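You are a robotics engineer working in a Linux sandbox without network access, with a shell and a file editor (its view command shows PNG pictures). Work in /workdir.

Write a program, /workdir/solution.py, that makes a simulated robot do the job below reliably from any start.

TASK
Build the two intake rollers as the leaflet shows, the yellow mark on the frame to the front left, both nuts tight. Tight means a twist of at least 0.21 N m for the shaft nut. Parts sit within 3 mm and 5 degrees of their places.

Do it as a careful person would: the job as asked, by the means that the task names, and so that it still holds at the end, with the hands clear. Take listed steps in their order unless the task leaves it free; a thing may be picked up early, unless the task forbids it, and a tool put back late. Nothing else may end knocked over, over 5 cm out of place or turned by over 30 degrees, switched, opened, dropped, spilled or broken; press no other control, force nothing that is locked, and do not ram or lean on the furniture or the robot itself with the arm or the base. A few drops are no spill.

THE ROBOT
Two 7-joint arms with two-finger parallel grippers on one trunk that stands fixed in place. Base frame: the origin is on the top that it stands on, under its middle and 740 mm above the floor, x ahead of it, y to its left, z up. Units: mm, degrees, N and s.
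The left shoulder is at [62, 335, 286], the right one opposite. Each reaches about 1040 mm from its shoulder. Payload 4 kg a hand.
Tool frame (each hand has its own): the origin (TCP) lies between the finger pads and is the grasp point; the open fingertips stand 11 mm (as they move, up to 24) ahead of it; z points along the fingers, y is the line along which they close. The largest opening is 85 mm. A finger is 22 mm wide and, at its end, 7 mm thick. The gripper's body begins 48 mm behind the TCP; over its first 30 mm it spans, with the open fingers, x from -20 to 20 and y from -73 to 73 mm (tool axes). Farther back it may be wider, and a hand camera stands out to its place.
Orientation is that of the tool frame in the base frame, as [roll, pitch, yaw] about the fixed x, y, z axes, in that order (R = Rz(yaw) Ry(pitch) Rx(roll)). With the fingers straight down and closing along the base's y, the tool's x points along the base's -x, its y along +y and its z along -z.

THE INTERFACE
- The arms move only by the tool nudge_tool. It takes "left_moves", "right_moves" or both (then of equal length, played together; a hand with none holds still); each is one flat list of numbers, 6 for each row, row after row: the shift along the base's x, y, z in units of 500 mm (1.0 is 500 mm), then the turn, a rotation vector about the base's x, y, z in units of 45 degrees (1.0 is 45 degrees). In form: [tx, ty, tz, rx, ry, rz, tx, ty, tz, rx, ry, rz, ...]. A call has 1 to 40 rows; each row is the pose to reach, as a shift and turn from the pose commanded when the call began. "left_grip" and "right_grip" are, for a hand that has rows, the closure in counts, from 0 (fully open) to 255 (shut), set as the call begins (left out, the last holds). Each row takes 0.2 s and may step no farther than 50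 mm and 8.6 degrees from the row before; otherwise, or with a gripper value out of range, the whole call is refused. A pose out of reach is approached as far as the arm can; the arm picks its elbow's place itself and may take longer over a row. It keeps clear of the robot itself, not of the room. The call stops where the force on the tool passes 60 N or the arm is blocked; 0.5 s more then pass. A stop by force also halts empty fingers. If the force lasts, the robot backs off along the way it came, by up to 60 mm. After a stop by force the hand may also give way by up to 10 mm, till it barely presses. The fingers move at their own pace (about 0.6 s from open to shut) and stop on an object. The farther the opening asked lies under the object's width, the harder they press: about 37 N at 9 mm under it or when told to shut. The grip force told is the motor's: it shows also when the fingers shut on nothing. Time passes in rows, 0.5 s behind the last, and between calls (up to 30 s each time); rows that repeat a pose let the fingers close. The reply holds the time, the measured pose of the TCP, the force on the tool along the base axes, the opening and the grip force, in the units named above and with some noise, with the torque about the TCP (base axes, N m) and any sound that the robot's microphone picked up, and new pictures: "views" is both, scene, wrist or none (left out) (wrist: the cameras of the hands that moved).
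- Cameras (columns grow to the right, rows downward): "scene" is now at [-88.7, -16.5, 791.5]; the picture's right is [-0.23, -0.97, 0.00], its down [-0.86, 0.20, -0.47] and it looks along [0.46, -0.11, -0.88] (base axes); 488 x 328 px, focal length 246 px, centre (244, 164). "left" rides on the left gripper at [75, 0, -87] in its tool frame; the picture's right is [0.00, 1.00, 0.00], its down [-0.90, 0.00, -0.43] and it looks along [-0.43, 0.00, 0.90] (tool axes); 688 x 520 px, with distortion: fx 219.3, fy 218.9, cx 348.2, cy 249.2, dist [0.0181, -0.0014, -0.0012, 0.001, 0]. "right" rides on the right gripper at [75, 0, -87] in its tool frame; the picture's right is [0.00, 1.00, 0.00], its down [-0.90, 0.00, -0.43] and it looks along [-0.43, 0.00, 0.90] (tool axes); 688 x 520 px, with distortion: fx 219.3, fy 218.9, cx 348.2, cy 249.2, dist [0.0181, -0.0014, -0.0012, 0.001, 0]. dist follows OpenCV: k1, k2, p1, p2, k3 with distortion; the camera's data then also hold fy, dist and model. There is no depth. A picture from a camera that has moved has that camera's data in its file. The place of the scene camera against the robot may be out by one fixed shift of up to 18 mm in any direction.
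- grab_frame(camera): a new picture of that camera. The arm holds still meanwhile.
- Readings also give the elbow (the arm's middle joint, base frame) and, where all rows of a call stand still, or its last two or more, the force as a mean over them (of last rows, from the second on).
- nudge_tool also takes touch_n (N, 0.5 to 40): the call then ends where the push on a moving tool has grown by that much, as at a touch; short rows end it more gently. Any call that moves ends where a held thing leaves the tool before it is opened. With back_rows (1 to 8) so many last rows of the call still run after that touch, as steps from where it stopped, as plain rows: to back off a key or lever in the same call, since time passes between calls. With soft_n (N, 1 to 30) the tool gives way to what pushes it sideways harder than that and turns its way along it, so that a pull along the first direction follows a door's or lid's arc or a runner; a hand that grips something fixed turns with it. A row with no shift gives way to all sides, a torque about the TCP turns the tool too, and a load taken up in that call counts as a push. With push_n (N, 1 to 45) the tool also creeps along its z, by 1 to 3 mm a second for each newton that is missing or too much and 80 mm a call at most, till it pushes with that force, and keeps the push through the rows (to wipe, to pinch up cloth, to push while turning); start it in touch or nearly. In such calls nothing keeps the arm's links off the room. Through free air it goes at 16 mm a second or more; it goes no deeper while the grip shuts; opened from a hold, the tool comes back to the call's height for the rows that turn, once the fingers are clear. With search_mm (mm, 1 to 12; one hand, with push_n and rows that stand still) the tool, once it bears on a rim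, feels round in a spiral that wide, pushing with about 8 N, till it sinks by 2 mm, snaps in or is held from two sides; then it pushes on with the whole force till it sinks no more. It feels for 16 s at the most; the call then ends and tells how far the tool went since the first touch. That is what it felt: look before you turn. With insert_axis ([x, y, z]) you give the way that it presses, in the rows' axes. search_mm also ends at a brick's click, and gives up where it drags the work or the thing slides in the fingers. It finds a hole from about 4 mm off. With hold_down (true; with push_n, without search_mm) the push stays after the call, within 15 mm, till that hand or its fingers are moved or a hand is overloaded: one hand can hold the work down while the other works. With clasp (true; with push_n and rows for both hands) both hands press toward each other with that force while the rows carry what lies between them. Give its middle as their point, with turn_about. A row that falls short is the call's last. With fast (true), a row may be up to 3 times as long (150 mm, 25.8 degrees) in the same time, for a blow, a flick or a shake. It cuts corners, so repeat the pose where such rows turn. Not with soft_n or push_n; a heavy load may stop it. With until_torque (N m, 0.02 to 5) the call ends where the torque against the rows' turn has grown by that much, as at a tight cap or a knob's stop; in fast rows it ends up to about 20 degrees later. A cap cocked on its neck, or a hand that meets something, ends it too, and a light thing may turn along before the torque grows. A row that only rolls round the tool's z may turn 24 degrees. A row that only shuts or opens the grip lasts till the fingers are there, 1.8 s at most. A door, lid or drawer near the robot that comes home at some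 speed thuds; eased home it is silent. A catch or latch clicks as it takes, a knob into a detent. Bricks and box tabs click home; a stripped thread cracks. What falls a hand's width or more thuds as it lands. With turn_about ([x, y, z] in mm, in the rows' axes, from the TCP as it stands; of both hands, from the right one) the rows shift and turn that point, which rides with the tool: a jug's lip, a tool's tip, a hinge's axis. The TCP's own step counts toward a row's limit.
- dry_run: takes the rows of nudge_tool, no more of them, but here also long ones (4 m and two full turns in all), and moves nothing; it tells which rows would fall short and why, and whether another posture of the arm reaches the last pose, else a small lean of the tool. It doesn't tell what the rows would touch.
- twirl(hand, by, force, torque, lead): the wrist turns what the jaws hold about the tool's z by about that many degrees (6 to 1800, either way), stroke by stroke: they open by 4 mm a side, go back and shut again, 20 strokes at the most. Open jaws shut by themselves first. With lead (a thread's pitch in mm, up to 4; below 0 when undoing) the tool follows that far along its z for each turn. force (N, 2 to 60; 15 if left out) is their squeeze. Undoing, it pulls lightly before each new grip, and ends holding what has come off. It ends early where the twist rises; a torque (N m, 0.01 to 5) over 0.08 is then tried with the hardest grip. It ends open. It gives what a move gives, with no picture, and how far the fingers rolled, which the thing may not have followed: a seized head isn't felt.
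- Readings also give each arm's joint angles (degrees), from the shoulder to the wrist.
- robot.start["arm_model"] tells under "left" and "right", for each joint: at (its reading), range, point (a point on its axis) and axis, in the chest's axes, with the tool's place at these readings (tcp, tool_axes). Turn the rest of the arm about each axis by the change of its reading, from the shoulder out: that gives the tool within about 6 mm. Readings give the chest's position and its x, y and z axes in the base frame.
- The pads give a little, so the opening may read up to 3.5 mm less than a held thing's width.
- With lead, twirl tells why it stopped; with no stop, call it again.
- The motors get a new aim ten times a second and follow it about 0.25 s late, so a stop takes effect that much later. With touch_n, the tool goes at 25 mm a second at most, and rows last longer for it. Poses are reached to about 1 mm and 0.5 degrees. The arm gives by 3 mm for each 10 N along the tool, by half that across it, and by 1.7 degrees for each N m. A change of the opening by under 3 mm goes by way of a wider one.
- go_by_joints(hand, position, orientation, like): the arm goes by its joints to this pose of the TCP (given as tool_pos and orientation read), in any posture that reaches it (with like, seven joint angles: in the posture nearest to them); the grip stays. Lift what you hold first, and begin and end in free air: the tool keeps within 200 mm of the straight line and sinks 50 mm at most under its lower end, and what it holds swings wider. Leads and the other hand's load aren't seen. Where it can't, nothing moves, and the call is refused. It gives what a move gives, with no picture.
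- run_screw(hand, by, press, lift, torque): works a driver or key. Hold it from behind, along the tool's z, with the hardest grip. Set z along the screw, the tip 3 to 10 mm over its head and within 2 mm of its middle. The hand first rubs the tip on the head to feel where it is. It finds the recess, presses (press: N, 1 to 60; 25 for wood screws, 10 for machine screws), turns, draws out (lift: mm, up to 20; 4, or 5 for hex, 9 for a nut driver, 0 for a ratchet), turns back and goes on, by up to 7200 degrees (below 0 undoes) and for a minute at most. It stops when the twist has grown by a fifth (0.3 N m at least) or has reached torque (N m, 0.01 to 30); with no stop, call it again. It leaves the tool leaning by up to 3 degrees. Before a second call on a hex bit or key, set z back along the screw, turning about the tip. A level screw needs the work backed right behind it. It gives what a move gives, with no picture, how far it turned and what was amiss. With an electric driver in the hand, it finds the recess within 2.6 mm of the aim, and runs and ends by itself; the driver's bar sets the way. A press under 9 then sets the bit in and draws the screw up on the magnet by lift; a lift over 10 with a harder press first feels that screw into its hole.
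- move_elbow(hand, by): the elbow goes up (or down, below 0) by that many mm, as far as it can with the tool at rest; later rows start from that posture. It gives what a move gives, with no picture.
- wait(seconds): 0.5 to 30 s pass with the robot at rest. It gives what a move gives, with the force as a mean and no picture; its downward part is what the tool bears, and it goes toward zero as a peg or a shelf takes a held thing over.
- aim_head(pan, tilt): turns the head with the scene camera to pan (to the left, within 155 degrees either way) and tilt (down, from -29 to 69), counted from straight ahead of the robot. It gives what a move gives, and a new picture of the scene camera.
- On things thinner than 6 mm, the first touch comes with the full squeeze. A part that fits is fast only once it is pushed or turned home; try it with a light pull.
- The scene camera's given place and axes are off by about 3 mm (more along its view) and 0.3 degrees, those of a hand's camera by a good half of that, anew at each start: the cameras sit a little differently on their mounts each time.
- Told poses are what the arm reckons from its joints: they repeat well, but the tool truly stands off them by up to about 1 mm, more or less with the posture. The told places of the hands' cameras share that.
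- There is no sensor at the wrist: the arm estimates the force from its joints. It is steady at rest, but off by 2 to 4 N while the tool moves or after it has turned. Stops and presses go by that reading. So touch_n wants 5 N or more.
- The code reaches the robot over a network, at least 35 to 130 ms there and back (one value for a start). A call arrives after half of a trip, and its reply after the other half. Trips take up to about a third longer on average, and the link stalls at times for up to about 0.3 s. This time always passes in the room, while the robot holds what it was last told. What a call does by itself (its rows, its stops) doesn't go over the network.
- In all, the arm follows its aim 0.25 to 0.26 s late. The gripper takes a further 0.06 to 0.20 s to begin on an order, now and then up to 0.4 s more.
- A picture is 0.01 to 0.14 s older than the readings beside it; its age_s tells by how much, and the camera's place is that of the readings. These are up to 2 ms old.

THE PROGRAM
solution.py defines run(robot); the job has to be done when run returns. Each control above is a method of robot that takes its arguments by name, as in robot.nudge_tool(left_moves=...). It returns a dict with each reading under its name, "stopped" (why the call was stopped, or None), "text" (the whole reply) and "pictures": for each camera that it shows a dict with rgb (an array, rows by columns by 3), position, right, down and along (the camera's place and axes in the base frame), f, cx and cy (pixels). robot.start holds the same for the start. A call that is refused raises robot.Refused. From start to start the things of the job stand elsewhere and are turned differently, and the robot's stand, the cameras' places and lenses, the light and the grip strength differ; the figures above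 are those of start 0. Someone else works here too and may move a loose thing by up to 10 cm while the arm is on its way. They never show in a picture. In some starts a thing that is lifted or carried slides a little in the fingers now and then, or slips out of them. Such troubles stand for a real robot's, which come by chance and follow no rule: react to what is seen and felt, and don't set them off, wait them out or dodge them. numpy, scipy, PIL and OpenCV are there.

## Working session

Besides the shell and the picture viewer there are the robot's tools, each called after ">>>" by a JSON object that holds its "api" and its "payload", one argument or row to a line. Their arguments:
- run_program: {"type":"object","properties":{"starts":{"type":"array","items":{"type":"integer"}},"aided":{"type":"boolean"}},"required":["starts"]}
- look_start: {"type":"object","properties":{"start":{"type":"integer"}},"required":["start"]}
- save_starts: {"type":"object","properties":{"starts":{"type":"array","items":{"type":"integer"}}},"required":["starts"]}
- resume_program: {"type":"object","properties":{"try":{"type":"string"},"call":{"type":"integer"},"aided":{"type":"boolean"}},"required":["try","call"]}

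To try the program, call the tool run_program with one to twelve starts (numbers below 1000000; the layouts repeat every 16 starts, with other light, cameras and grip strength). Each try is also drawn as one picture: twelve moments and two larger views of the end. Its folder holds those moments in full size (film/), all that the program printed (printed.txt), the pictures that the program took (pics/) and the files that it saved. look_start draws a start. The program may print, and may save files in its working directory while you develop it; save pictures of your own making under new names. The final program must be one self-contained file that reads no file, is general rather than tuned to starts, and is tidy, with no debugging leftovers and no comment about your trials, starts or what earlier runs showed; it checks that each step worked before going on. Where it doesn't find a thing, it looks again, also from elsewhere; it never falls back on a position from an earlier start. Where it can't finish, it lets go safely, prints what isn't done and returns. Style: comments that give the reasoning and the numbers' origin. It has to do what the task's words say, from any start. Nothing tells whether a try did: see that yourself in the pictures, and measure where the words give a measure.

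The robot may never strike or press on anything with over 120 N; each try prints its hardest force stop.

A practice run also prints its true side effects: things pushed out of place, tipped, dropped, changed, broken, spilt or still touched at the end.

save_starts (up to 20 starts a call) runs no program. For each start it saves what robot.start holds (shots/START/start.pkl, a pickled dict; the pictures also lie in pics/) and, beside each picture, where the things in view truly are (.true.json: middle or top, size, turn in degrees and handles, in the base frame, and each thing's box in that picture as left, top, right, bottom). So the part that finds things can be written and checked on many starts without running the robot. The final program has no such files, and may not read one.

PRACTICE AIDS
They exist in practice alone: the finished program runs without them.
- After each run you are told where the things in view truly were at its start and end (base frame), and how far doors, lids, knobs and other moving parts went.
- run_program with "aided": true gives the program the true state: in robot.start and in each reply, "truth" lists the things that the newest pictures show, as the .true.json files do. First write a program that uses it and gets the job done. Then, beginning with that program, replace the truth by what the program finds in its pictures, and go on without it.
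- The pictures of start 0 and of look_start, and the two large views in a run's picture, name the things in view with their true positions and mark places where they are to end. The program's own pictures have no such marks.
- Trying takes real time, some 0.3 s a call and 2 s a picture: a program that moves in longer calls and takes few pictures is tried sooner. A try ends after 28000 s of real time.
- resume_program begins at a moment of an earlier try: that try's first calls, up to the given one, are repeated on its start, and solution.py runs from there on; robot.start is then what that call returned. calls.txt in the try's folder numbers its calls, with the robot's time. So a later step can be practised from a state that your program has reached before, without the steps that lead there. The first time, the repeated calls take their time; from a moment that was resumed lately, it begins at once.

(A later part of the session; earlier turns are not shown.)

```bash
cd /workdir && head -c 29000 src/h_build.py
```

```text
# ---------------------------------------------------------------------------------------------------------------------
# The job
# ---------------------------------------------------------------------------------------------------------------------

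TOUCH = 8.0             # N; the arm's force reading is off by up to 4 while it moves
PASS_OVER = 14.0        # of plate and nut over the studs while they go sideways: room for a slide in the fingers
NUT_TORQUE = 0.40       # N m: the 0.21 asked for, and room for the wrist's error of up to 0.15
SURVEY_Z = 320.0
SURVEY = [((350, 430), (400, -130)), ((570, 400), (630, -130)), ((630, 130), (570, -400)), ((400, 130), (350, -430))]


def bottom(tool, load):
    """Height of the lower face of a part that is held level."""
    return apply(tool, load.place)[2] - HEIGHT[load.kind] / 2


class Builder:
    def __init__(self, robot):
        self.link = Link(robot)
        self.arms = (Arm(self.link, 'left'), Arm(self.link, 'right'))
        self.bench = self.planner = None
        self.last_place = None      # of the part last worked on: where to look first if it goes missing
        self.tight = []             # shafts whose nut is tight

    # Looking ---------------------------------------------------------------------------------------------------------

    def move_both(self, targets):
        count = max(len(arm.steps_to(target)) for arm, target in zip(self.arms, targets))
        steps = {arm.name: arm.steps_to(target, count=count) for arm, target in zip(self.arms, targets)}
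        self.link.call('nudge_tool', **{f'{name}_moves': as_rows([*rows, rows[-1]]) for name, rows in steps.items()})

    def survey(self, shift):
        """Both cameras look down from four places each, well over anything on the table, and the model is set up."""
        self.move_both([shifted(arm.tool, UP * max(0, SURVEY_Z + 50 - arm.tool[2, 3])) for arm in self.arms])
        for arm, place in zip(self.arms, SURVEY[0]):
            arm.swing(backward(arm.side, pose((*place, SURVEY_Z + 50), lean(0, 10))[None], 0, 1)[0])
        shots = {arm: [] for arm in self.arms}
        for places in SURVEY:
            self.move_both([pose(np.add((*place, SURVEY_Z), shift), lean(0, 10)) for place in places])
            for arm in self.arms:
                shots[arm].append((arm.picture(), [each.joints for each in self.arms]))
        views = []
        for arm in self.arms:
            arm.offset = mount_offset([picture for picture, _ in shots[arm]], arm.tool)
            views += [View(picture, arm.offset, WIDE_OPEN, arm.name) for picture, _ in shots[arm]]
        board = find_board(views)
        owners = [(arm, postures) for arm in self.arms for _, postures in shots[arm]]
        for view, (arm, _) in zip(views, owners):
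            arm.gain = balance(view, board, arm.gain)
        self.bench = Bench(board, find_frame(views, board), find_leaflet(views, board))
        self.planner = Planner(self.bench, self.arms)
        for view, (arm, postures) in zip(views, owners):
            self.cover(view, arm, postures)
        self.bench.parts = find_parts(views, self.bench)

    def cover(self, view, owner, postures):
        """Mark in a picture all that hides the table: the fixed things and the arms."""
        self.bench.cover(view)
        ball = unit(lattice(*[(-1, -0.4, 0.4, 1)] * 3))
        for arm, joints in zip(self.arms, postures):
            view.cover(post_points(BASE_RADIUS + 4, 0, SHOULDER[2], SHOULDER[:2] * (1, arm.side)))
            balls = arm_balls(arm.side, joints, arm.balls())[0]
            for *middle, radius, _ in balls[:16] if arm is owner else balls:
                view.cover(middle + ball * (radius + 5))

    def look(self, arm, lifted=True):
        """A new picture. If the hand holds a part, its pose in the fingers is measured anew."""
        view = View(arm.picture(), arm.offset, arm.opening, arm.name)
        arm.gain = balance(view, self.bench.board, arm.gain)
        if arm.load is not None:
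            if arm.load.kind == 'nut':
                where, arm.load.score = locate_held_nut(view, arm.tool, arm.load, lifted)
            else:
                where, arm.load.score = locate_held(view, arm.tool, arm.load)
            log('held', arm.load.kind, apply(inverse(arm.tool), where[:3, 3]), 'moved', where[:3, 3] - apply(arm.tool, arm.load.place), turn_vector(where[:3, :3] @ (arm.tool @ arm.load.pose)[:3, :3].T), arm.load.score)  # DEV
            arm.load.pose = inverse(arm.tool) @ where
            view.cover(SHAPES[arm.load.kind].corners(where @ np.diag([1.1, 1.1, 1, 1])))
        self.cover(view, arm, [each.joints for each in self.arms])
        return view

    def refresh(self, views, place, reach):
        """Bring the loose parts around a place up to date. Those that the views don't show are kept."""
        def local(point):
            return apply(inverse(self.bench.board), point)[:2]

        def in_sight(part):
            rim = SHAPES[part.kind].corners(part.pose)
            return max(view.sees(rim).mean() for view in views) > 0.9

        # Each posture of an arm has its own error of about 1 mm, so the board's edge is taken from these views too.
        edge = rectangle(BOARD_HALF, BOARD_TOP, 6)
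        edge = edge[np.linalg.norm(edge[:, :2] - local(place), axis=1) < 200]
        board, share = fit_outline(views, self.bench.board, unhidden(edge), SLIDE, (3, 2), WOOD_EDGE)
        log('board', (board - self.bench.board)[:2, 3], share)  # DEV
        if share > 0.4:
            self.bench.board = board
        kept = [part for part in self.bench.parts
                if np.abs(local(part.place) - local(place)).max() > reach - 6 or not in_sight(part)]
        found = find_parts(views, self.bench, local(place), (reach, reach), kept,
                           [part for part in self.bench.parts if part not in kept])
        self.bench.parts = self.bench.likeliest(kept + found)
        log('found', [(p.kind, p.place, tilt_of(p.pose), yaw_of(p.pose) % 60, p.score) for p in found])  # DEV
        return [part for part in found if part in self.bench.parts]

    def inspect(self, plan):
        """Look at a part from two sides at close range, ending over it. Returns it as now seen, or None if it has gone."""
        arm, visit = plan.arm, plan.visit
        back = -unit((visit.work[:3, 0] + visit.work[:3, 2]) * (1, 1, 0))
        asides = [shifted(visit.hover, rot_z(angle) @ back * far + UP * high)
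                  for far, high in ((80, 0), (80, 50), (50, 20)) for angle in (0, 40, -40, 75, -75)]
        arm.move(next((aside for aside in asides if self.planner.is_near(arm, [aside, visit.hover], visit.opening)), arm.tool),
                 opening=visit.opening)
        views = [self.look(arm)]
        arm.move(visit.hover)
        views.append(self.look(arm))
        for part in self.refresh(views, visit.part.place, 75):
            if part.kind == visit.part.kind and np.linalg.norm(part.place - visit.part.place) < 15:
                return part
        self.bench.parts = [part for part in self.bench.parts if part is not visit.part]
        self.refresh(views, visit.part.place, 150)
        return None

    def search(self, kind, count, looks):
        """Look over the table from up to so many places, nearest the last work first, till count of a kind are known."""
        places = list(apply(self.bench.board, lattice((100, -120, -400), np.linspace(-460, 460, 5), [0])))
        if self.last_place is not None:
            first = self.last_place * (1, 1, 0)
            places = [first] + sorted(places, key=lambda place: np.linalg.norm(place - first))
        for place in places[:looks]:
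            visits = []
            for azimuth, high in product(AZIMUTHS[::2], (320, 420)):
                eye, axes = place + UP * high - rot_z(azimuth)[:, 0] * 50, lean(azimuth, 15)
                visits.append(Visit(pose(eye - axes @ CAMERA, axes), WIDE_OPEN, WIDE_OPEN, high / 10, hover=0))
            try:
                plan = self.planner.choose(self.arms, visits)
            except Trouble:
                continue
            self.planner.travel(plan)
            plan.arm.move(plan.visit.work, opening=WIDE_OPEN)
            self.refresh([self.look(plan.arm)], place, 220)
            if len(self.bench.loose(kind)) >= count:
                return

    # Taking and setting down -----------------------------------------------------------------------------------------

    def pick(self, kind, onward):
        """Take the part of a kind that is easiest to get, once a close look has confirmed it."""
        seen = None
        for attempt in range(7):
            if not self.bench.loose(kind):
                self.search(kind, 1, None)
            if not self.bench.loose(kind):
                raise Trouble('no such part is to be seen on the table')
            plan = self.plan_grip([seen] if seen else self.bench.loose(kind), onward)
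            self.last_place = plan.visit.part.place
            self.planner.travel(plan)
            if plan.visit.part is seen and (attempt > 2 or not plan.way):
                self.take(plan)
                return
            seen = self.inspect(plan)
        raise Trouble('the part is never where it was seen')

    def plan_grip(self, parts, onward):
        """The plan to take one of some parts or, if they are all hemmed in, one of their neighbours."""
        try:
            return self.planner.choose(self.arms, [visit for part in parts for visit in grips(part)], onward)
        except Trouble:
            places = np.array([part.place for part in parts])
            near = [part for part in self.bench.parts if part not in parts and part.distance(places).min() < 50]
            return self.planner.choose(self.arms, [visit for part in near for visit in grips(part)])

    def take(self, plan):
        arm, visit, part = plan.arm, plan.visit, plan.visit.part
        arm.move(shifted(visit.work, UP * 40), opening=visit.opening)
        arm.move(visit.work, pace=5, touch_n=TOUCH)
        if arm.tool[2, 3] - visit.work[2, 3] > 2.5:
            raise Trouble('a finger met something on the way down')
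        arm.grip(visit.shut - 10)
        if not -3.5 < arm.opening - visit.shut < 1.5:
            arm.grip(visit.opening)
            raise Trouble('the fingers did not close on the part')
        held = inverse(arm.tool) @ part.pose
        held[1, 3] = 0      # the fingers centre it, and square it to their pads
        aim = np.sign(held[1, 2]) * np.eye(3)[1] if abs(held[1, 2]) > 0.7 else unit(held[:3, 2] * (1, 0, 1))
        arm.load = Part(part.kind, nudged(held, np.r_[0, 0, 0, np.degrees(np.cross(held[:3, 2], aim))]))
        arm.load.width = arm.opening
        self.bench.parts.remove(part)
        if part.kind == 'nut':
            self.look(arm, lifted=False)
        arm.move(visit.top, pace=25)
        self.look(arm)

    def release(self, arm):
        """Open a little, and draw the hand straight up."""
        width, arm.load = arm.opening, None
        arm.grip(width + 11)
        arm.shift(UP * 30, pace=15)

    def set_down(self, arm):
        """Put the held part on a free spot of the board, on its face if the grip allows, to take it again there."""
        load, bench = arm.load, self.bench
        tilts = release_tilts(load.pose)
        upright = min(tilts.values()) < falls_upright(load.kind) + 8
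        goal = min(tilts.values()) if upright else max(tilts.values())
        angles = [angle for angle, tilt in tilts.items() if abs(tilt - goal) < 3]
        spots = apply(bench.board, lattice(np.arange(-90, 91, 20), np.arange(-310, 311, 20), [BOARD_TOP + 6]))
        room = self.planner.room(np.c_[spots, np.zeros(len(spots)), np.ones(len(spots))][:, None])[1]
        room = np.minimum(room, np.hypot(*(spots - bench.frame[:3, 3])[:, :2].T) - 120)
        visits = []
        for _ in range(4):
            spot, free = spots[room.argmax()], room.max()
            room[np.linalg.norm(spots - spot, axis=1) < 70] = -np.inf
            for azimuth, angle in product(AZIMUTHS[::2], angles):
                tool = pose(spot - lean(azimuth, angle) @ load.place, lean(azimuth, angle))
                balls = placed(arm.balls(), tool[None])[0]
                tool = shifted(tool, UP * (BOARD_TOP + 2 - (balls[:, 2] - balls[:, 3]).min()))
                clash = self.planner.room(placed(arm.balls(), tool[None]))[1][0]
                visits.append(Visit(tool, load.width + 11, load.width, 30 * ramp(free, 60, 30) + 100 * ramp(clash, 3, 0)))
        plan = self.planner.choose([arm], visits)
        self.planner.travel(plan)
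        arm.move(plan.visit.hover)
        arm.move(shifted(plan.visit.work, -UP), pace=5, touch_n=TOUCH)
        where = arm.tool @ load.pose
        self.release(arm)
        if upright:
            where = nudged(where, np.r_[0, 0, 0, unit(np.cross(face_up(where)[:3, 2], UP)) * tilt_of(face_up(where))])
        bench.parts.append(Part(load.kind, resting(bench, load.kind, where[:3, 3], where[:3, :3])))

    def fetch(self, kind, shaft):
        """Get a part into the fingers the way it goes onto its shaft. Returns the arm."""
        usual = inverse(tool_at(-UP * HEIGHT[kind] / 4, 90, 0 if kind in ('plate', 'nut') else BORE_LEAN, width_of(kind)))
        onward = {arm: self.planner.ends(arm, self.shaft_visits(kind, usual, shaft, True)) for arm in self.arms}
        for _ in range(5):
            if not self.holder:
                self.pick(kind, onward)
            if self.holder.load.kind == kind and self.sits_well(self.holder.load):
                return self.holder
            self.set_down(self.holder)
        raise Trouble('the part never sat well in the fingers')

    @property
    def holder(self):
        return next((arm for arm in self.arms if arm.load), None)

    @staticmethod
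    def sits_well(load):
        """A part has to be well on the pads and clearly measured there; a ring has to show the camera its bore."""
        held = face_up(pose(rotation=lean(0, 20)) @ load.pose)
        bore = lean(0, 20).T @ held[:3, 2]
        if load.kind in ('plate', 'nut'):
            depth = finger_tip(load.width) - load.place[2] + HEIGHT[load.kind] / 2
            return load.score > 0.3 and angle_between(bore, -UP) < 10 and abs(load.place[0]) < load.width / 4 and depth > 3
        return (load.score > 0.5 and angle_between(bore, unit(CAMERA - load.place)) < 6
                and angle_between(bore, lean(0, BORE_LEAN)[2]) < 8)

    # Building --------------------------------------------------------------------------------------------------------

    def aimed(self, held, place, yaw):
        """The tool pose that brings a held part's middle to a place, level, at a yaw against the frame."""
        level = pose(rotation=lean(0, 20))
        return pose(place, self.bench.frame[:3, :3] @ rot_z(yaw)) @ inverse(inverse(level) @ face_up(level @ held))

    def seat(self, kind, shaft):
        """Where the middle of the next part belongs."""
        z = self.bench.stack_top(shaft) + HEIGHT[kind] / 2
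        return self.bench.frame[:3, 3] + UP * z if kind == 'plate' else self.bench.shaft_place(shaft, z)

    def shaft_visits(self, kind, held, shaft, any_yaw=False):
        visits = []
        for yaw in (0, 180) if kind == 'plate' else range(30, 360, 60) if kind in WHEELS and not any_yaw else AZIMUTHS:
            tool = self.aimed(held, self.seat(kind, shaft), yaw)
            # The camera's housing must stay off the stud, and the fingers off the ring below: a ring slides the rest.
            fingers = apply(tool, (-PAD_HALF, 0, finger_tip(width_of(kind))))[2]
            short = max(0.0, TIP_Z + 14 - apply(tool, CAMERA)[2],
                        (kind != 'plate') * (self.bench.stack_top(shaft) + 0.5 - fingers))
            over = TIP_Z + (PASS_OVER if kind in ('plate', 'nut') else 6)
            visits.append(Visit(shifted(tool, UP * short), width_of(kind) + 11, width_of(kind),
                                hover=over - self.bench.stack_top(shaft) - short, yaw=yaw))
            if kind in ('plate', 'nut'):        # the hand steps back from there to look at the studs
                visits[-1].column[1] = visits[-1].hover @ pose((-145 if kind == 'plate' else -75, 0, 0))
        return visits

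    def approach(self, arm, shaft):
        """Carry the held part to just over its stud. Returns the visit."""
        plan = self.planner.choose([arm], self.shaft_visits(arm.load.kind, arm.load.pose, shaft))
        self.planner.travel(plan)
        arm.move(plan.visit.hover, pace=15)
        return plan.visit

    def find_tip(self, arm, shaft):
        """Where this arm, in this posture, sees a stud's tip. The frame is loose, so its model follows half way."""
        expected = self.bench.shaft_place(shaft, TIP_Z)
        tip = locate_tip(self.look(arm), expected)
        log('tip', None if tip is None else tip - expected)  # DEV
        if tip is None:
            arm.rise()
            aside = shifted(arm.tool, -90 * unit(arm.tool[:3, 0] * (1, 1, 0)))
            if self.planner.is_near(arm, [aside]):
                arm.move(aside)
            self.bench.frame = find_frame([self.look(arm)], self.bench.board, self.bench.frame)
            raise Trouble('the stud was not where it should be')
        self.bench.frame = shifted(self.bench.frame, (tip - expected) / 2)
        if not self.sits_well(arm.load):
            raise Trouble('the part has shifted in the fingers')
        return tip

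    def sight_tip(self, arm, shaft, ahead):
        """Step till the stud is that far ahead of the plumb line from the camera, and find its tip."""
        arm.shift((self.bench.shaft_place(shaft) - apply(arm.tool, CAMERA + (ahead, 0, 0))) * (1, 1, 0), pace=25)
        return self.find_tip(arm, shaft)

    def enter(self, arm, middle, yaw, ledge, twist):
        """Lower the held part over middle past a ledge. Its chamfer leads a part on from about 0.8 mm off. Beyond that
        the part is rubbed round on it in a spiral, and then tried again turned by twist either way."""
        load = arm.load

        def over(z, turned):
            return self.aimed(load.pose, (*middle[:2], z + HEIGHT[load.kind] / 2), yaw + turned)

        for turned in (0, twist, -twist):
            arm.move(over(min(ledge + 10, TIP_Z + 3), turned), pace=5, touch_n=TOUCH)
            if ledge < TIP_Z and bottom(arm.tool, load) > TIP_Z - 4:
                raise Trouble('the ring met the stud')
            arm.move(over(ledge - 7, turned), pace=3, touch_n=6)
            for radii in (None, (0.5, 1.2), (1.2, 2.0)):
                if radii:
                    steps = np.zeros((13, 6))
                    steps[:-1, :2] = polar(np.linspace(*radii, 12), np.arange(12) * 50)
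                    arm.play(steps, push_n=4, insert_axis=[0, 0, -1])
                if load.kind == 'nut':      # it sinks so little that a slide in the fingers has to be counted
                    self.look(arm)
                log('entry', apply(arm.tool, load.place)[:2] - middle[:2], bottom(arm.tool, load) - ledge, arm.read('wrist_force'))  # DEV
                if bottom(arm.tool, load) < ledge - (2.3 if load.kind == 'nut' else 3.5):
                    return
        raise Trouble('the part does not go on')

    @staticmethod
    def lead_down(arm, z):
        """Lower the held part along its shaft till its lower face is at z or it meets its seat. Where it binds, the
        push is raised. Returns by how much it stays over z."""
        for push in (TOUCH + 2, TOUCH + 6, TOUCH + 10):
            arm.shift(UP * (z - bottom(arm.tool, arm.load)), pace=5, touch_n=push)
            log('seat', bottom(arm.tool, arm.load) - z, arm.read('wrist_force'))  # DEV
            if bottom(arm.tool, arm.load) < z + 5:
                break
        return bottom(arm.tool, arm.load) - z

    def thread_ring(self, arm, shaft):
        visit = self.approach(arm, shaft)
        tip = self.find_tip(arm, shaft)
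        self.enter(arm, tip, visit.yaw, LEDGE_Z, 3)
        seat, lowest = self.bench.stack_top(shaft), bottom(visit.work, arm.load)
        # It is the fingers that make a ring bind; the last bit it slides by itself once they let go.
        if self.lead_down(arm, seat - 2 if lowest < seat + 1 else lowest) > 13:
            raise Trouble('the ring binds on the shaft')
        self.bench.put(arm.load.kind, shaft)
        self.release(arm)

    def fit_plate(self, arm, shaft):
        visit = self.approach(arm, shaft)
        first, second = [self.sight_tip(arm, each, arm.load.place[0] + 10) for each in (0, 1)]
        along = second - first
        self.bench.frame = pose((first + second) / 2 * (1, 1, 0), rot_z(np.degrees(np.arctan2(-along[0], along[1]))))
        log('studs', np.linalg.norm(along), yaw_of(self.bench.frame))  # DEV
        middle = (first + second) / 2
        arm.move(self.aimed(arm.load.pose, middle + UP * (PASS_OVER + HEIGHT['plate'] / 2), visit.yaw), pace=25)
        self.enter(arm, middle, visit.yaw, TIP_Z, 1)
        seat = self.bench.stack_top(shaft)
        self.lead_down(arm, seat - 2)
        # With one hole on its stud and the other not, the plate tips in the fingers without much force.
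        self.look(arm)
        holes = apply(arm.tool @ arm.load.pose, [(0, y, 0) for y in SHAFT_Y])
        log('holes', holes[:, 2] - seat - 4)  # DEV
        if holes[:, 2].max() - HEIGHT['plate'] / 2 > seat + 6:
            raise Trouble('the plate does not go down over the studs')
        self.bench.put('plate', shaft)
        self.release(arm)

    def fit_nut(self, arm, shaft):
        load = arm.load
        visit = self.approach(arm, shaft)
        tip = self.sight_tip(arm, shaft, 0)
        self.bench.frame = shifted(self.bench.frame, tip - self.bench.shaft_place(shaft, TIP_Z))
        arm.move(self.aimed(load.pose, tip + UP * (PASS_OVER + HEIGHT['nut'] / 2), visit.yaw), pace=25)
        self.enter(arm, tip, visit.yaw, TIP_Z, 0)
        arm.load = None
        self.bench.put('nut', shaft)
        arm.grip(load.width + 8)

    def tighten(self, shaft):
        """Run a nut down that sits on its stud. It counts as tight when it has made its turns and a further try reaches
        the torque with hardly a turn."""
        opening = width_of('nut') + 8
        # The fingers begin 5 mm over the plate, and follow the thread down by 3 mm in each call.
        fingertips = self.bench.shaft_place(shaft, self.bench.stack_top(shaft) - HEIGHT['nut'] + 5)
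        plan = self.planner.choose(self.arms, [Visit(tool_at(fingertips, azimuth, 0, opening), opening, opening, hover=30)
                                               for azimuth in AZIMUTHS])
        self.planner.travel(plan)
        arm, rolled, torque = plan.arm, 0, NUT_TORQUE
        arm.move(plan.visit.work, pace=5, opening=opening, touch_n=TOUCH)
        for _ in range(10):
            arm.move(tool_at(fingertips, yaw_of(arm.tool), 0, opening), pace=5)     # off plumb it would drag the frame round
            reply = arm.twirl(900, torque=torque)
            rolled += reply['fingers rolled']
            if arm.opening < RADIUS['nut']:
                self.bench.stacks[shaft].pop()
                raise Trouble('the nut has come off its stud')
            if 'rose to the torque' not in reply['text']:
                if reply['stopped'] or rolled > 3000:
                    torque = 0.3        # the fingers slide on the knurl first
            elif rolled < 1700:         # too early: it has gone on askew
                rolled -= abs(arm.twirl(-180)['fingers rolled'])
                arm.grip(opening)
            elif reply['fingers rolled'] < 40:
                self.tight.append(shaft)
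                return
        raise Trouble('the nut does not get tight')

    # Trouble ---------------------------------------------------------------------------------------------------------

    def regain(self, arm, shaft):
        """A part lost right over its place may have fallen onto the shaft: feel for it at each height where it stops."""
        load, arm.lost = arm.lost, None
        self.last_place = apply(arm.tool, load.place)
        if np.hypot(*(self.last_place - self.seat(load.kind, shaft))[:2]) > 6:
            return
        threaded = bottom(arm.tool, load) < TIP_Z - 3
        lowest = bottom(self.planner.last.visit.work, load)
        for z in {'nut': [TIP_Z - 3], 'plate': [TIP_Z, lowest]}.get(load.kind, [LEDGE_Z, lowest]):
            arm.grip(load.width + 11)
            arm.shift(UP * (z - bottom(arm.tool, load)), pace=5, touch_n=TOUCH)
            arm.grip(load.width - 6)
            if arm.opening > load.width - 3:
                arm.grip(load.width - 10)
                arm.load = load
                return
        arm.grip(load.width + 11)
        if threaded and load.kind not in ('plate', 'nut'):      # the lowest seat is out of the fingers' reach
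            self.bench.put(load.kind, shaft)

    def recover(self, kind, shaft):
        """Get the hands up, and see what has changed."""
        for arm in self.arms:
            if arm.lost:
                self.regain(arm, shaft)
            arm.rise()
        if self.holder:
            self.look(self.holder)
        elif self.bench.unbuilt(kind):
            self.search(kind, self.bench.unbuilt(kind), 3)

    def add(self, kind, shaft):
        """Put the next part on. After trouble the step is begun anew, and in another posture if it recurs."""
        done = self.bench.built
        fit = {'plate': self.fit_plate, 'nut': self.fit_nut}.get(kind, self.thread_ring)
        self.planner.shunned.clear()
        for attempt in range(8):
            try:
                if attempt:
                    self.recover(kind, shaft)
                if self.bench.built == done:
                    fit(self.fetch(kind, shaft), shaft)
                if kind == 'nut' and shaft not in self.tight:
                    self.tighten(shaft)
                self.planner.last.arm.rise()
                return
            except Trouble as trouble:
                print(f'{NAMES[kind]}: {trouble}')
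                log('== TROUBLE', kind, trouble)  # DEV
                if self.planner.last and (attempt or isinstance(trouble, Blocked)):
                    self.planner.shunned.append((self.planner.last.arm, self.planner.last.joints[-1]))
        raise Trouble(f'the {NAMES[kind]} could not be put on')

    def build(self):
        for shift in ((0, 0, 0), (-40, 30, 50), (30, -40, 25)):
            try:
                self.survey(shift)
                break
            except Trouble as trouble:
                print(f'survey: {trouble}')
        else:
            raise Trouble('the table could not be made out')
        for kind, shaft in JOBS[self.bench.built:]:
            checkpoint(self)  # DEV
            self.add(kind, shaft)
        checkpoint(self)  # DEV

    def withdraw(self):
        """Put down what is still held, and take both hands away from the work."""
        for arm in sorted(self.arms, key=lambda arm: arm.load is None):
            for step in (arm.rise, lambda: arm.load and self.set_down(arm),
                         lambda: self.planner.park(arm, self.planner.rests(arm)[0])):
                try:
                    step()
                except Trouble as trouble:
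                    print(f'{arm.name} hand: {trouble}')

    def undone(self):
        jobs = [f'{NAMES[kind]} on {SHAFT_NAMES[shaft]}' for kind, shaft in JOBS[self.bench.built if self.bench else 0:]]
        return jobs + [f'tightening the nut on {SHAFT_NAMES[shaft]}' for shaft in (0, 1) if shaft not in self.tight]


def run(robot):
    builder = Builder(robot)
    try:
        builder.build()
    except Trouble as trouble:
        print(f'Stopping: {trouble}.')
    if builder.planner:
        builder.withdraw()
    undone = builder.undone()
    print(f'Not done: {"; ".join(undone)}.' if undone else 'Both rollers are built and both nuts are tight.')
```

```bash
cd /workdir && cat dev/rp.py dev/tail.py dev/build.py; cat dev/log.sh; ls runs | tail -20; ls runs/021_start28/pics | head -200 | tr '\n' ' '
```

```text
"""recorded runs: R=Run('012_start1'); R.view(call); R.builder(call)"""
from lib import *
import lib
from build import loads
class Run:
    def __init__(s,name):
        s.name=name; s.dir=f'/workdir/runs/{name}'; rs=loads(s.dir+'/replies.pkl')
        s.c0=int([l for l in open(s.dir+'/solution.py') if l.startswith('CALL0=')][0][6:])
        s.calls={s.c0+i:r for i,r in enumerate(rs)}
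        n=sum(r[0]=='grab_frame' for r in rs)
        files=sorted(glob.glob(s.dir+'/pics/*.png'),key=lambda f:int(os.path.basename(f).split('_')[0]))[-n:]
        s.files=dict(zip([c for c,r in s.calls.items() if r[0]=='grab_frame'],files))
        s.states=loads(s.dir+'/states.pkl') if os.path.exists(s.dir+'/states.pkl') else []
    def pic(s,c): return cam.load(s.files[c][:-4])
    def reply(s,c):
        r=s.calls[c][2]
        if isinstance(r,str): return r
        r=dict(r)
        if c in s.files: r['pictures']={s.calls[c][1]['camera']:s.pic(c)}
        return r
    def readings(s,c):
        out={}
        for i in range(s.c0,c+1):
            if not isinstance(s.calls[i][2],str): out.update(s.calls[i][2])
        return out
    def builder(s,c):
        """builder with the last saved state and a robot that replays from call c+1 on"""
        class Robot:
            class Refused(Exception): pass
            start=s.readings(c); n=c
            def __getattr__(r,name):
                def f(**k):
                    r.n+=1
                    if r.n not in s.calls or s.calls[r.n][0]!=name: raise SystemExit(f'replay diverged at {r.n}')
                    x=s.reply(r.n)
                    if isinstance(x,str): raise r.Refused(x)
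                    return x
                return f
        b=Builder(Robot()); st=[x[1] for x in s.states if x[0]<=c]
        if st:
            st=pickle.loads(pickle.dumps(st[-1]))
            def un(d):
                if d is None: return None
                p=Part(d['kind'],d['pose']); vars(p).update(d); return p
            b.bench=Bench(None,None,None); vars(b.bench).update(st['bench']); b.bench.parts=[un(p) for p in st['parts']]; b.planner=Planner(b.bench,b.arms)
            for a,(o,g,l) in zip(b.arms,st['arms']): a.offset,a.gain,a.load=o,g,un(l)
        return b
    def view(s,c):
        b=s.builder(c-1); arm=b.arms[s.calls[c][1]['camera']=='right']; arm.load=None
        v=b.look(arm); v.tool=arm.tool; v.b=b; v.arm=arm; return v
if __name__=='__main__':   # rp.py cols scale crop TRY:call,call ...
    ims=[]
    for a in sys.argv[4:]:
        t,cs=a.split(':'); R=Run(t)
        for c in eval('['+cs+']'):
            im=R.pic(c)['rgb']
            if sys.argv[3]!='-': x0,y0,x1,y1=map(int,sys.argv[3].split(',')); im=im[y0:y1,x0:x1]
            sc=float(sys.argv[2]); ims.append(label(cv2.resize(im,None,fx=sc,fy=sc,interpolation=cv2.INTER_CUBIC if sc>1 else cv2.INTER_AREA),f'{t} #{c}'))
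    sheet(ims,int(sys.argv[1]))


# ---- development wrapper ----
import pickle, time, traceback, base64, zlib
np.set_printoptions(precision=1, suppress=True, linewidth=250)
_N = [CALL0]
def _fmt(a):
    if isinstance(a, (float, np.floating)): return '%.2f' % a
    if isinstance(a, np.ndarray): return '[' + ' '.join('%.1f' % x for x in a.ravel()) + ']'
    if isinstance(a, (list, tuple)): return '(' + ' '.join(_fmt(x) for x in a) + ')'
    return str(a)
def log(*a):
    with open('log.txt', 'a') as f: f.write(' '.join(_fmt(x) for x in a) + '\n')
_call = Link.call
def _logged(self, control, **k):
    _N[0] += 1
    try:
        r = _call(self, control, **k)
    except Trouble as e:
        log('#%d' % _N[0], 'REFUSED', control, e); _N[0] -= REFUSED_UNCOUNTED
        with open('replies.pkl', 'ab') as f: pickle.dump((control, k, str(e)), f)
        raise
    h = k.get('hand') or k.get('camera') or ('left' if 'left_moves' in k else 'right')
    with open('replies.pkl', 'ab') as f: pickle.dump((control, k, {a: b for a, b in r.items() if a != 'pictures'}), f)
    extra = [l for l in r['text'].split('\n') if l and not l.startswith(('left_', 'right_', 'chest', 'head', 'clock', 'left joints', 'right joints'))]
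    if control == 'grab_frame' or h == 'scene': log('#%d' % _N[0], 'pic', h)
    else:
        rows = np.reshape(k.get(h + '_moves', np.zeros(6)), (-1, 6)) * (500, 500, 500, 45, 45, 45)
        log('#%d' % _N[0], 't%.0f' % r['clock'], control[:5], h, *((len(rows), rows[-1]) if control == 'nudge_tool' else ()), {a: b for a, b in k.items() if a not in ('hand', 'position', 'orientation', 'like') and 'moves' not in a} or '', '->', np.array(r[h + '_tool_pos']), 'F', np.array(r[h + '_wrist_force']), 'op', r[h + '_opening'], *((np.array(r[h + '_joint angles']) - k['like'],) if 'like' in k else ()), *extra)
    if 'truth' in r and r['truth']:
        with open('truth.pkl', 'ab') as f: pickle.dump((_N[0], r['truth']), f)
    return r
Link.call = _logged
def _part(p): return None if p is None else dict(vars(p))
def _unpart(d):
    if d is None: return None
    p = Part(d['kind'], d['pose']); vars(p).update(d); return p
def checkpoint(self):
    b = self.bench
    state = dict(bench={k: v for k, v in vars(b).items() if k != 'parts'}, parts=[_part(p) for p in b.parts], arms=[(a.offset, a.gain, _part(a.load)) for a in self.arms])
    with open('states.pkl', 'ab') as f: pickle.dump((_N[0], state), f)
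    log('== checkpoint', _N[0], [len(s) for s in b.stacks], 'clock', self.link.readings['clock'], 'real %.0f' % (time.time() - _T0[0]))
    if sum(len(s) for s in b.stacks) >= LIMIT: raise SystemError('limit')
_T0 = [0]
def _restore(self, shift=None):
    s = pickle.loads(zlib.decompress(base64.b64decode(STATE)))
    self.bench = Bench(None, None, None); vars(self.bench).update(s['bench']); self.bench.parts = [_unpart(p) for p in s['parts']]
    self.planner = Planner(self.bench, self.arms)
    for a, (o, g, l) in zip(self.arms, s['arms']): a.offset, a.gain, a.load = o, g, _unpart(l)
if STATE: Builder.survey = _restore
_run = run
def run(robot):
    _T0[0] = time.time()
    with open('replies.pkl', 'ab') as f: pickle.dump(('start', {}, {a: b for a, b in robot.start.items() if a != 'pictures'}), f)
    try:
        (experiment if 'experiment' in globals() else _run)(robot)
    except Exception as e:
        log(traceback.format_exc()); print('EXC', repr(e)[:200])
    log('== end', _N[0], 'real %.0f' % (time.time() - _T0[0]))
"""build.py final | [limit=N] [resume=TRY:CALL] [exp=file]"""
import sys,glob,pickle,base64,zlib
a=dict(x.split('=') for x in sys.argv[1:] if '=' in x)
src=''.join(open(f).read() for f in sorted(glob.glob('/workdir/src/*.py')))
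def loads(p):
    out=[]
    with open(p,'rb') as f:
        while True:
            try: out.append(pickle.load(f))
            except EOFError: return out
if __name__=='__main__':
  if 'final' in sys.argv: src=''.join(l for l in src.splitlines(True) if not l.rstrip().endswith('# DEV'))
  else:
    state=None; call=0
    if 'resume' in a:
        t,call=a['resume'].split(':'); call=int(call)
        n,s=[x for x in loads(f'/workdir/runs/{t}/states.pkl') if x[0]<=int(a.get('state',call))][-1]; print('state of call',n)
        state=base64.b64encode(zlib.compress(pickle.dumps(s))).decode()
    src+=f"\nLIMIT={a.get('limit',99)}\nCALL0={call}\nREFUSED_UNCOUNTED=0\nSTATE={state!r}\n"+open('/workdir/dev/tail.py').read()
    if 'exp' in a: src+=open(a['exp']).read()
  compile(src,'solution.py','exec'); open('/workdir/solution.py','w').write(src); print(len(src.splitlines()),'lines')
#!/bin/bash
sed -e 's/ (left hand)//; s/ (right hand)//; s/: the force on the tool changed by as much.*tool got/ TOUCH/; s/, /,/g; s/  */ /g; s/-0\.0\b/0/g; s/\.0\b//g; s/nudge //; s/ left / L /; s/ right / R /; s/'"'"'//g' /workdir/runs/$1/log.txt
017_start21
017_start22
017_start23
017_start24
017_start25
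017_start26
017_start27
019_start4
020_start16
020_start17
020_start18
020_start19
021_start17
021_start18
021_start28
021_start29
021_start30
021_start31
021_start36
021_start38
000_left.json 000_left.png 000_right.json 000_right.png 000_scene.json 000_scene.png 007_left.json 007_left.png 008_right.json 008_right.png 010_left.json 010_left.png 011_right.json 011_right.png 014_left.json 014_left.png 015_right.json 015_right.png 017_left.json 017_left.png 018_right.json 018_right.png 023_left.json 023_left.png 026_left.json 026_left.png 032_left.json 032_left.png 036_left.json 036_left.png 047_left.json 047_left.png 049_left.json 049_left.png 055_left.json 055_left.png 059_left.json 059_left.png 070_left.json 070_left.png 072_left.json 072_left.png 078_left.json 078_left.png 082_left.json 082_left.png 097_right.json 097_right.png 099_right.json 099_right.png 109_right.json 109_right.png 113_right.json 113_right.png 116_right.json 116_right.png 121_right.json 121_right.png 125_right.json 125_right.png 137_right.json 137_right.png 139_right.json 139_right.png 145_right.json 145_right.png 148_right.json 148_right.png 158_right.json 158_right.png 160_right.json 160_right.png 166_right.json 166_right.png 169_right.json 169_right.png 179_right.json 179_right.png 181_right.json 181_right.png 187_right.json 187_right.png 190_right.json 190_right.png 203_left.json 203_left.png 205_left.json 205_left.png 210_left.json 210_left.png 214_left.json 214_left.png 226_left.json 226_left.png 228_left.json 228_left.png 233_left.json 233_left.png 236_left.json 236_left.png 247_right.json 247_right.png 250_right.json 250_right.png 255_right.json 255_right.png 264_right.json 264_right.png 266_right.json 266_right.png 271_right.json 271_right.png 274_right.json 274_right.png 287_left.json 287_left.png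 290_left.json 290_left.png 295_left.json 295_left.png 298_left.json 298_left.png 308_left.json 308_left.png 310_left.json 310_left.png 315_left.json 315_left.png 318_left.json 318_left.png 331_left.json 331_left.png 333_left.json 333_left.png 339_left.json 339_left.png 344_left.json 344_left.png 351_right.json 351_right.png 353_right.json 353_right.png 358_right.json 358_right.png 367_right.json 367_right.png 369_right.json 369_right.png 374_right.json 374_right.png 377_right.json 377_right.png 388_left.json 388_left.png 390_left.json 390_left.png 395_left.json 395_left.png 398_left.json 398_left.png 410_left.json 410_left.png 412_left.json 412_left.png 417_left.json 417_left.png 421_left.json 421_left.png 423_left.json 423_left.png 428_left.json 428_left.png 435_left.json 435_left.png 437_left.json 437_left.png 441_left.json 441_left.png 443_left.json 443_left.png 447_left.json 447_left.png 451_left.json 451_left.png 469_left.json 469_left.png 471_left.json 471_left.png 475_left.json 475_left.png 477_left.json 477_left.png 493_left.json 493_left.png 497_left.json 497_left.png 499_left.json 499_left.png 503_left.json 503_left.png 
```

```bash
cd /workdir && dev/log.sh 021_start28 | sed -n '/^42[0-9]/,/^475/p' | cut -c1-220 | head -90
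```

```text
(no output)
```

```bash
cd /workdir && dev/log.sh 021_start28 | sed -n '/^#41[0-9] /,/^#475 /p' | cut -c1-200 | head -100; python3 dev/rp.py 3 5 288,230,408,350 021_start28:426,428,453,459,463
```

```text
#410 t747 L 2 [-1.3 0.8 1.2 -0.3 -0.5 0] -> [445.8 -39.8 186.1] F [0.8 -0.1 -1.1] op 41.50
#411 t819 twirl L {by: 900,lead: 1.25,torque: 0.4} -> [446.5 -40.8 183.9] F [1.2 0 -1.1] op 41.50 fingers rolled: 900 strokes: 6
#412 t820 L 2 [-0.8 0.3 2.1 -0.6 -0.4 0] -> [446.1 -40.6 185.9] F [-0.1 0.6 -2.1] op 42.00
#413 t872 twirl L {by: 900,lead: 1.25,torque: 0.4} -> [446.7 -41.6 185.6] F [0.8 -1.4 -2.9] op 42.00 fingers rolled: 465 strokes: 5 stopped: the twist at the wrist rose to the torque asked for
#414 t873 L 2 [-1 1.1 0.4 0 -0.8 0] -> [445.8 -40.7 186.3] F [0.8 -1.2 -2.5] op 42.00
#415 t884 twirl L {by: 900,lead: 1.25,torque: 0.4} -> [446.9 -40.7 186] F [0.7 -0.6 -2.2] op 42.00 fingers rolled: 1 strokes: 2 stopped: the twist at the wrist rose to the torque asked for
#416 t886 L 4 [0 0 42 0 0 0] -> [446.9 -40.7 228.4] F [1 -0.3 -2.6] op 42.00
== checkpoint 416 (9 8) clock 885.70 real 1929
travel L [752.8 228.5 39.6] cost 14.00 [0] (1 1) [8 67 0 30 0 83 40] [8 70 0 34 0 75 40]
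#417 t888 go_by L -> [641.6 60.1 298.6] F [-0.1 -2.7 -4.3] op 42.00 [-0.4 0.4 -0.8 -0.4 0.6 0 -0.2]
#418 t890 go_by L -> [752.4 228.9 99.7] F [0.2 -1 -3.7] op 42.00 [-0.6 0.2 -1.9 -0.4 1.6 0.3 -0.5]
#419 t891 L 3 [-53.2 59.1 -0.1 0.1 -0.1 -0.1] {left_grip: 144} -> [699.3 287.6 100] F [1.1 -0.5 -4] op 37.20
#420 pic left
#421 t892 L 3 [53.5 -59.1 -0.4 0.1 0.2 0] -> [753.5 228.8 99.7] F [-1.2 -0.5 -3.5] op 37.20
#422 pic left
board [0.9 -1] 0.71
found ((nut [752.3 230.3 19] 0.00 0.00 0.83))
travel L [752.3 230.3 39.6] cost 14.00 [0] () [8 67 0 30 0 83 28] [8 70 0 35 0 75 28]
#423 t894 L 3 [-1.2 1.5 -20.1 -0.1 -0.1 12] {left_grip: 144} -> [751.7 230.1 78.7] F [0.7 -2.6 -3.7] op 37.20
#424 t896 L 9 [0.6 0.2 -39.1 -0.1 -0.1 0] {touch_n: 8} -> [752.1 230.3 39.7] F [-2.4 0.6 1.7] op 37.20
#425 t898 L 2 [0 0 0 0 0 0] {left_grip: 198} -> [752.3 230.4 40.2] F [-1.4 0.7 2.6] op 27.50
#426 pic left
held nut [1 0.8 21.2] moved [0.2 -1.2 0] [0 0 0] 0.68
#427 t899 L 4 [0 -0.1 59.4 -0.1 -0.1 0.1] -> [752.3 230.1 99.8] F [-0.9 1.1 -1.6] op 27.50
#428 pic left
held nut [1 0.7 20.7] moved [0.1 0.1 0.5] [0 0 0] 0.68
travel L [525.1 37.3 185.3] cost 0.00 [9.8] (2 1) [32 36 0 70 0 74 61] [32 38 0 75 0 67 61]
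#429 t901 L 3 [0 0 76.9 0 0 0] -> [752.5 229.8 176.4] F [-0.4 1.4 0.7] op 19.20 heard: thud
== TROUBLE nut the part slipped out of the fingers
#430 t901 L 4 [0 0 51.6 0 0 0] -> [752.8 229.7 180.1] F [-1.4 1.2 0.2] op 19.20 stopped in row 2: the held thing left the tool; the commanded pose is now the measured one
#431 t902 L 4 [60 0 0 0 0 0] -> [761.8 229.6 177.3] F [-2.2 1.5 1.1] op 19.20 left hand out of reach,approached as far as the arm can: row 1 (row 1: joint 4 at its end (1 is at the shoulder); short by
== TROUBLE nut the arm fell short of a pose
#432 t904 L 4 [0 0 50.7 0 0 0] -> [760.6 230.1 187.2] F [-0.2 1 0.5] op 19.20 left hand out of reach,approached as far as the arm can: row 1 (row 1: joint 4 at its end (1 is at the shoulder); short by
#433 t904 L 4 [60 0 0 0 0 0] -> [761.9 230.1 187.9] F [-1.1 1.3 -0.4] op 19.20 left hand out of reach,approached as far as the arm can: row 1 (row 1: joint 4 at its end (1 is at the shoulder); short b
== TROUBLE nut the arm fell short of a pose
#434 t906 L 4 [0 0 40.1 0 0 0] -> [760 230.6 200.6] F [-0.7 0.7 -0.5] op 19.20 left hand out of reach,approached as far as the arm can: row 2 (row 2: joint 4 at its end (1 is at the shoulder); short b
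#435 t907 L 4 [60 0 0 0 0 0] -> [761.7 230.9 200.5] F [-0.9 1 0] op 19.20 left hand out of reach,approached as far as the arm can: row 1 (row 1: joint 4 at its end (1 is at the shoulder); short by 19 
== TROUBLE nut the arm fell short of a pose
#436 t908 L 3 [0 0 27.5 0 0 0] -> [759.8 231.1 209.7] F [0.5 1.5 -1.1] op 19.20 left hand out of reach,approached as far as the arm can: row 1 (row 1: joint 4 at its end (1 is at the shoulder); short 
#437 t909 L 4 [60 0 0 0 0 0] -> [761.4 230.9 208.3] F [0.2 1.5 0.6] op 19.20 left hand out of reach,approached as far as the arm can: row 1 (row 1: joint 4 at its end (1 is at the shoulder); short by 
== TROUBLE nut the arm fell short of a pose
#438 t910 L 2 [0 0 19.7 0 0 0] -> [760.5 230.9 217.8] F [-0.3 2 -1.2] op 19.20 left hand out of reach,approached as far as the arm can: row 1 (row 1: joint 4 at its end (1 is at the shoulder); short b
#439 t911 L 4 [60 0 0 0 0 0] -> [761.3 230.9 217.2] F [-0.8 1.4 -0.1] op 19.20 left hand out of reach,approached as far as the arm can: row 1 (row 1: joint 4 at its end (1 is at the shoulder); short b
== TROUBLE nut the arm fell short of a pose
#440 t912 L 2 [0 0 10.8 0 0 0] -> [759.7 231 228] F [-1.3 1.4 -0.9] op 19.20
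travel L [661.6 188 216.6] cost 32.00 [0] (1) [18 38 0 70 11 62 -47] [18 38 0 71 12 60 -47]
#441 t917 go_by L -> [661.7 187.8 228.5] F [1.1 1 0.3] op 19.20 [0.5 -0.1 1.1 0.1 -0.6 -0.1 0.8]
#442 t918 L 2 [-0.1 0.2 -11.9 -0.3 0.1 0.2] {left_grip: 0} -> [662 188.4 216.1] F [-1.1 -0.4 0.2] op 85.20
#443 pic left
board [-0.4 0.2] 0.70
found ((nut [707.2 212 19] 0.00 60.00 0.68))
travel L [707.2 212 39.6] cost 2.66 [0] (2 2) [10 55 0 34 0 92 -58] [10 62 0 53 0 65 -58]
#444 t920 L 2 [0 0 11.9 0 0 0] -> [661.8 188.6 227.5] F [0 1.1 -0.3] op 85.20
#445 t921 L 6 [45.4 23.4 0.5 -8.7 12 23.8] -> [706.9 212 227.7] F [-0.7 1.3 0.1] op 85.20
#446 t923 L 5 [-53.2 -59.5 -128.1 0.2 0.2 -0.4] {left_grip: 126} -> [653.3 152.5 100] F [-1.6 0.5 0.9] op 43.50
#447 pic left
#448 t924 L 4 [53.9 59.5 -0.4 0 0.1 0.2] -> [707.5 212.5 99.7] F [-3.3 0 -0.5] op 43.50
#449 pic left
board [1.1 0.2] 0.60
found ((nut [707.6 212.4 19] 0.00 0.10 0.76))
travel L [707.6 212.4 39.6] cost 0.00 [0] () [10 55 0 33 0 92 -58] [10 62 0 52 0 65 -58]
#450 t926 L 2 [0.1 -0.1 -20.1 -0.1 -0.4 0.1] {left_grip: 126} -> [707.4 211.7 79.5] F [-1.1 1.3 1] op 43.50
#451 t928 L 9 [0.2 0.7 -39.9 -0.1 0.3 0.1] {touch_n: 8} -> [707.5 211.8 40] F [1.8 -1 1.4] op 43.50
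#452 t929 L 2 [0 0 0 0 0 0] {left_grip: 198} -> [707.5 211.8 40.2] F [1.4 -1.3 1.1] op 29.50
#453 pic left
held nut [1.2 0.3 21.2] moved [0.7 0.4 0] [0 0 0] 0.60
#454 t932 L 9 [0.1 0.6 187.8 -0.1 -0.1 -0.2] -> [708 213.4 227.5] F [-0.5 -0.1 -1.1] op 29.50
#455 pic left
held nut [1.2 0.2 21] moved [0 0 0.2] [0 0 0] 0.52
travel L [523.6 35.5 185.7] cost 0.00 [8.4] (2) [32 36 0 70 0 74 -95] [32 38 0 75 0 67 -95]
#456 t934 L 8 [-184.4 -177.9 0.5 -0.1 -0.2 14.2] -> [523.7 35.4 228.1] F [0.7 0.6 -1] op 29.50
#457 t935 L 3 [-0.1 0.1 -16.1 0.4 0.1 0.3] -> [523.4 35.5 212.1] F [-0.6 -0.4 -2.3] op 29.50
#458 t937 L 4 [-33.5 -65.5 0 0 0 0] -> [489.9 -30.7 211.8] F [0.4 0.7 -1.5] op 29.50
#459 pic left
held nut [1.2 0 21.3] moved [-0.2 0.1 -0.3] [0 0 0] 0.53
tip shares (0.99 0.79 0.47 0.72)
tip [0.4 -0.7 0]
#460 t938 L 4 [34.3 65.3 0.5 -0.1 0 -0.1] -> [524.2 34.5 212.4] F [-1.1 -0.2 -1.5] op 29.20
#461 t939 L 4 [0 0.1 -11.1 -0.1 0 -0.1] {touch_n: 8} -> [524.5 34.8 201.1] F [0.5 0 1.1] op 29.20
#462 t941 L 5 [-0.3 -0.2 -9.8 -0.1 0 0.5] {touch_n: 6} -> [524.3 34.7 191.7] F [1.4 -0.5 -0.8] op 29.20
#463 pic left
held nut [1.2 -0.1 21] moved [-0.1 0 0.3] [0 0 0] 0.62
entry [0.1 0.1] -6.34 [1.4 -0.5 -0.8]
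#464 t942 L 2 [0 0 0 0 0 0] {left_grip: 141} -> [524.4 34.7 191.9] F [1.2 -1 -0.6] op 38.50
travel L [524.7 35.7 186] cost 0.00 [8] () [32 36 0 70 0 74 -92] [32 38 0 75 0 67 -92]
#465 t944 L 3 [0.3 1 -5.9 -0.1 0 -2.5] {touch_n: 8,left_grip: 144} -> [524.1 35.8 185.9] F [-0.7 1.3 -1.5] op 37.20
#466 t945 L 2 [0.6 -0.1 0.1 0.1 0 0] -> [525.2 35.4 185.8] F [-1.4 1.1 -1.3] op 37.20
#467 t1007 twirl L {by: 900,lead: 1.25,torque: 0.4} -> [524.5 36.2 188] F [0 1.8 -0.7] op 42.00 fingers rolled: 900 strokes: 6
#468 t1008 L 2 [0.2 -0.5 -2 -0.4 0.7 0] -> [523.9 35.7 185.1] F [0.5 1.5 0.3] op 42.00
#469 t1069 twirl L {by: 900,lead: 1.25,torque: 0.4} -> [524.7 36 187.9] F [-0.2 2.3 1.5] op 42.00 fingers rolled: 820 strokes: 6
#470 t1070 L 2 [0 -0.3 -1.9 0.2 0.7 0] -> [524.8 35.6 185.8] F [0.5 2.6 2.1] op 42.00
#471 t1141 twirl L {by: 900,lead: 1.25,torque: 0.4} -> [524.6 37 187.2] F [0.6 4.1 0.1] op 42.00 fingers rolled: 900 strokes: 6
#472 t1142 L 2 [0.1 -1.3 -1.2 0.3 -0.1 0] -> [524.6 35.9 186.3] F [0.2 4.9 0.5] op 42.00
#473 t1213 twirl L {by: 900,lead: 1.25,torque: 0.4} -> [525.2 36.8 187.6] F [-0.7 2.3 1.5] op 42.00 fingers rolled: 900 strokes: 6
#474 t1214 L 2 [-0.5 -1.1 -1.6 0.3 0.2 0] -> [524.7 35.6 185.5] F [0.4 3.5 1.9] op 42.00
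#475 t1286 twirl L {by: 900,lead: 1.25,torque: 0.3} -> [524 36.4 188.3] F [0.8 3 1.2] op 42.00 fingers rolled: 900 strokes: 6
```

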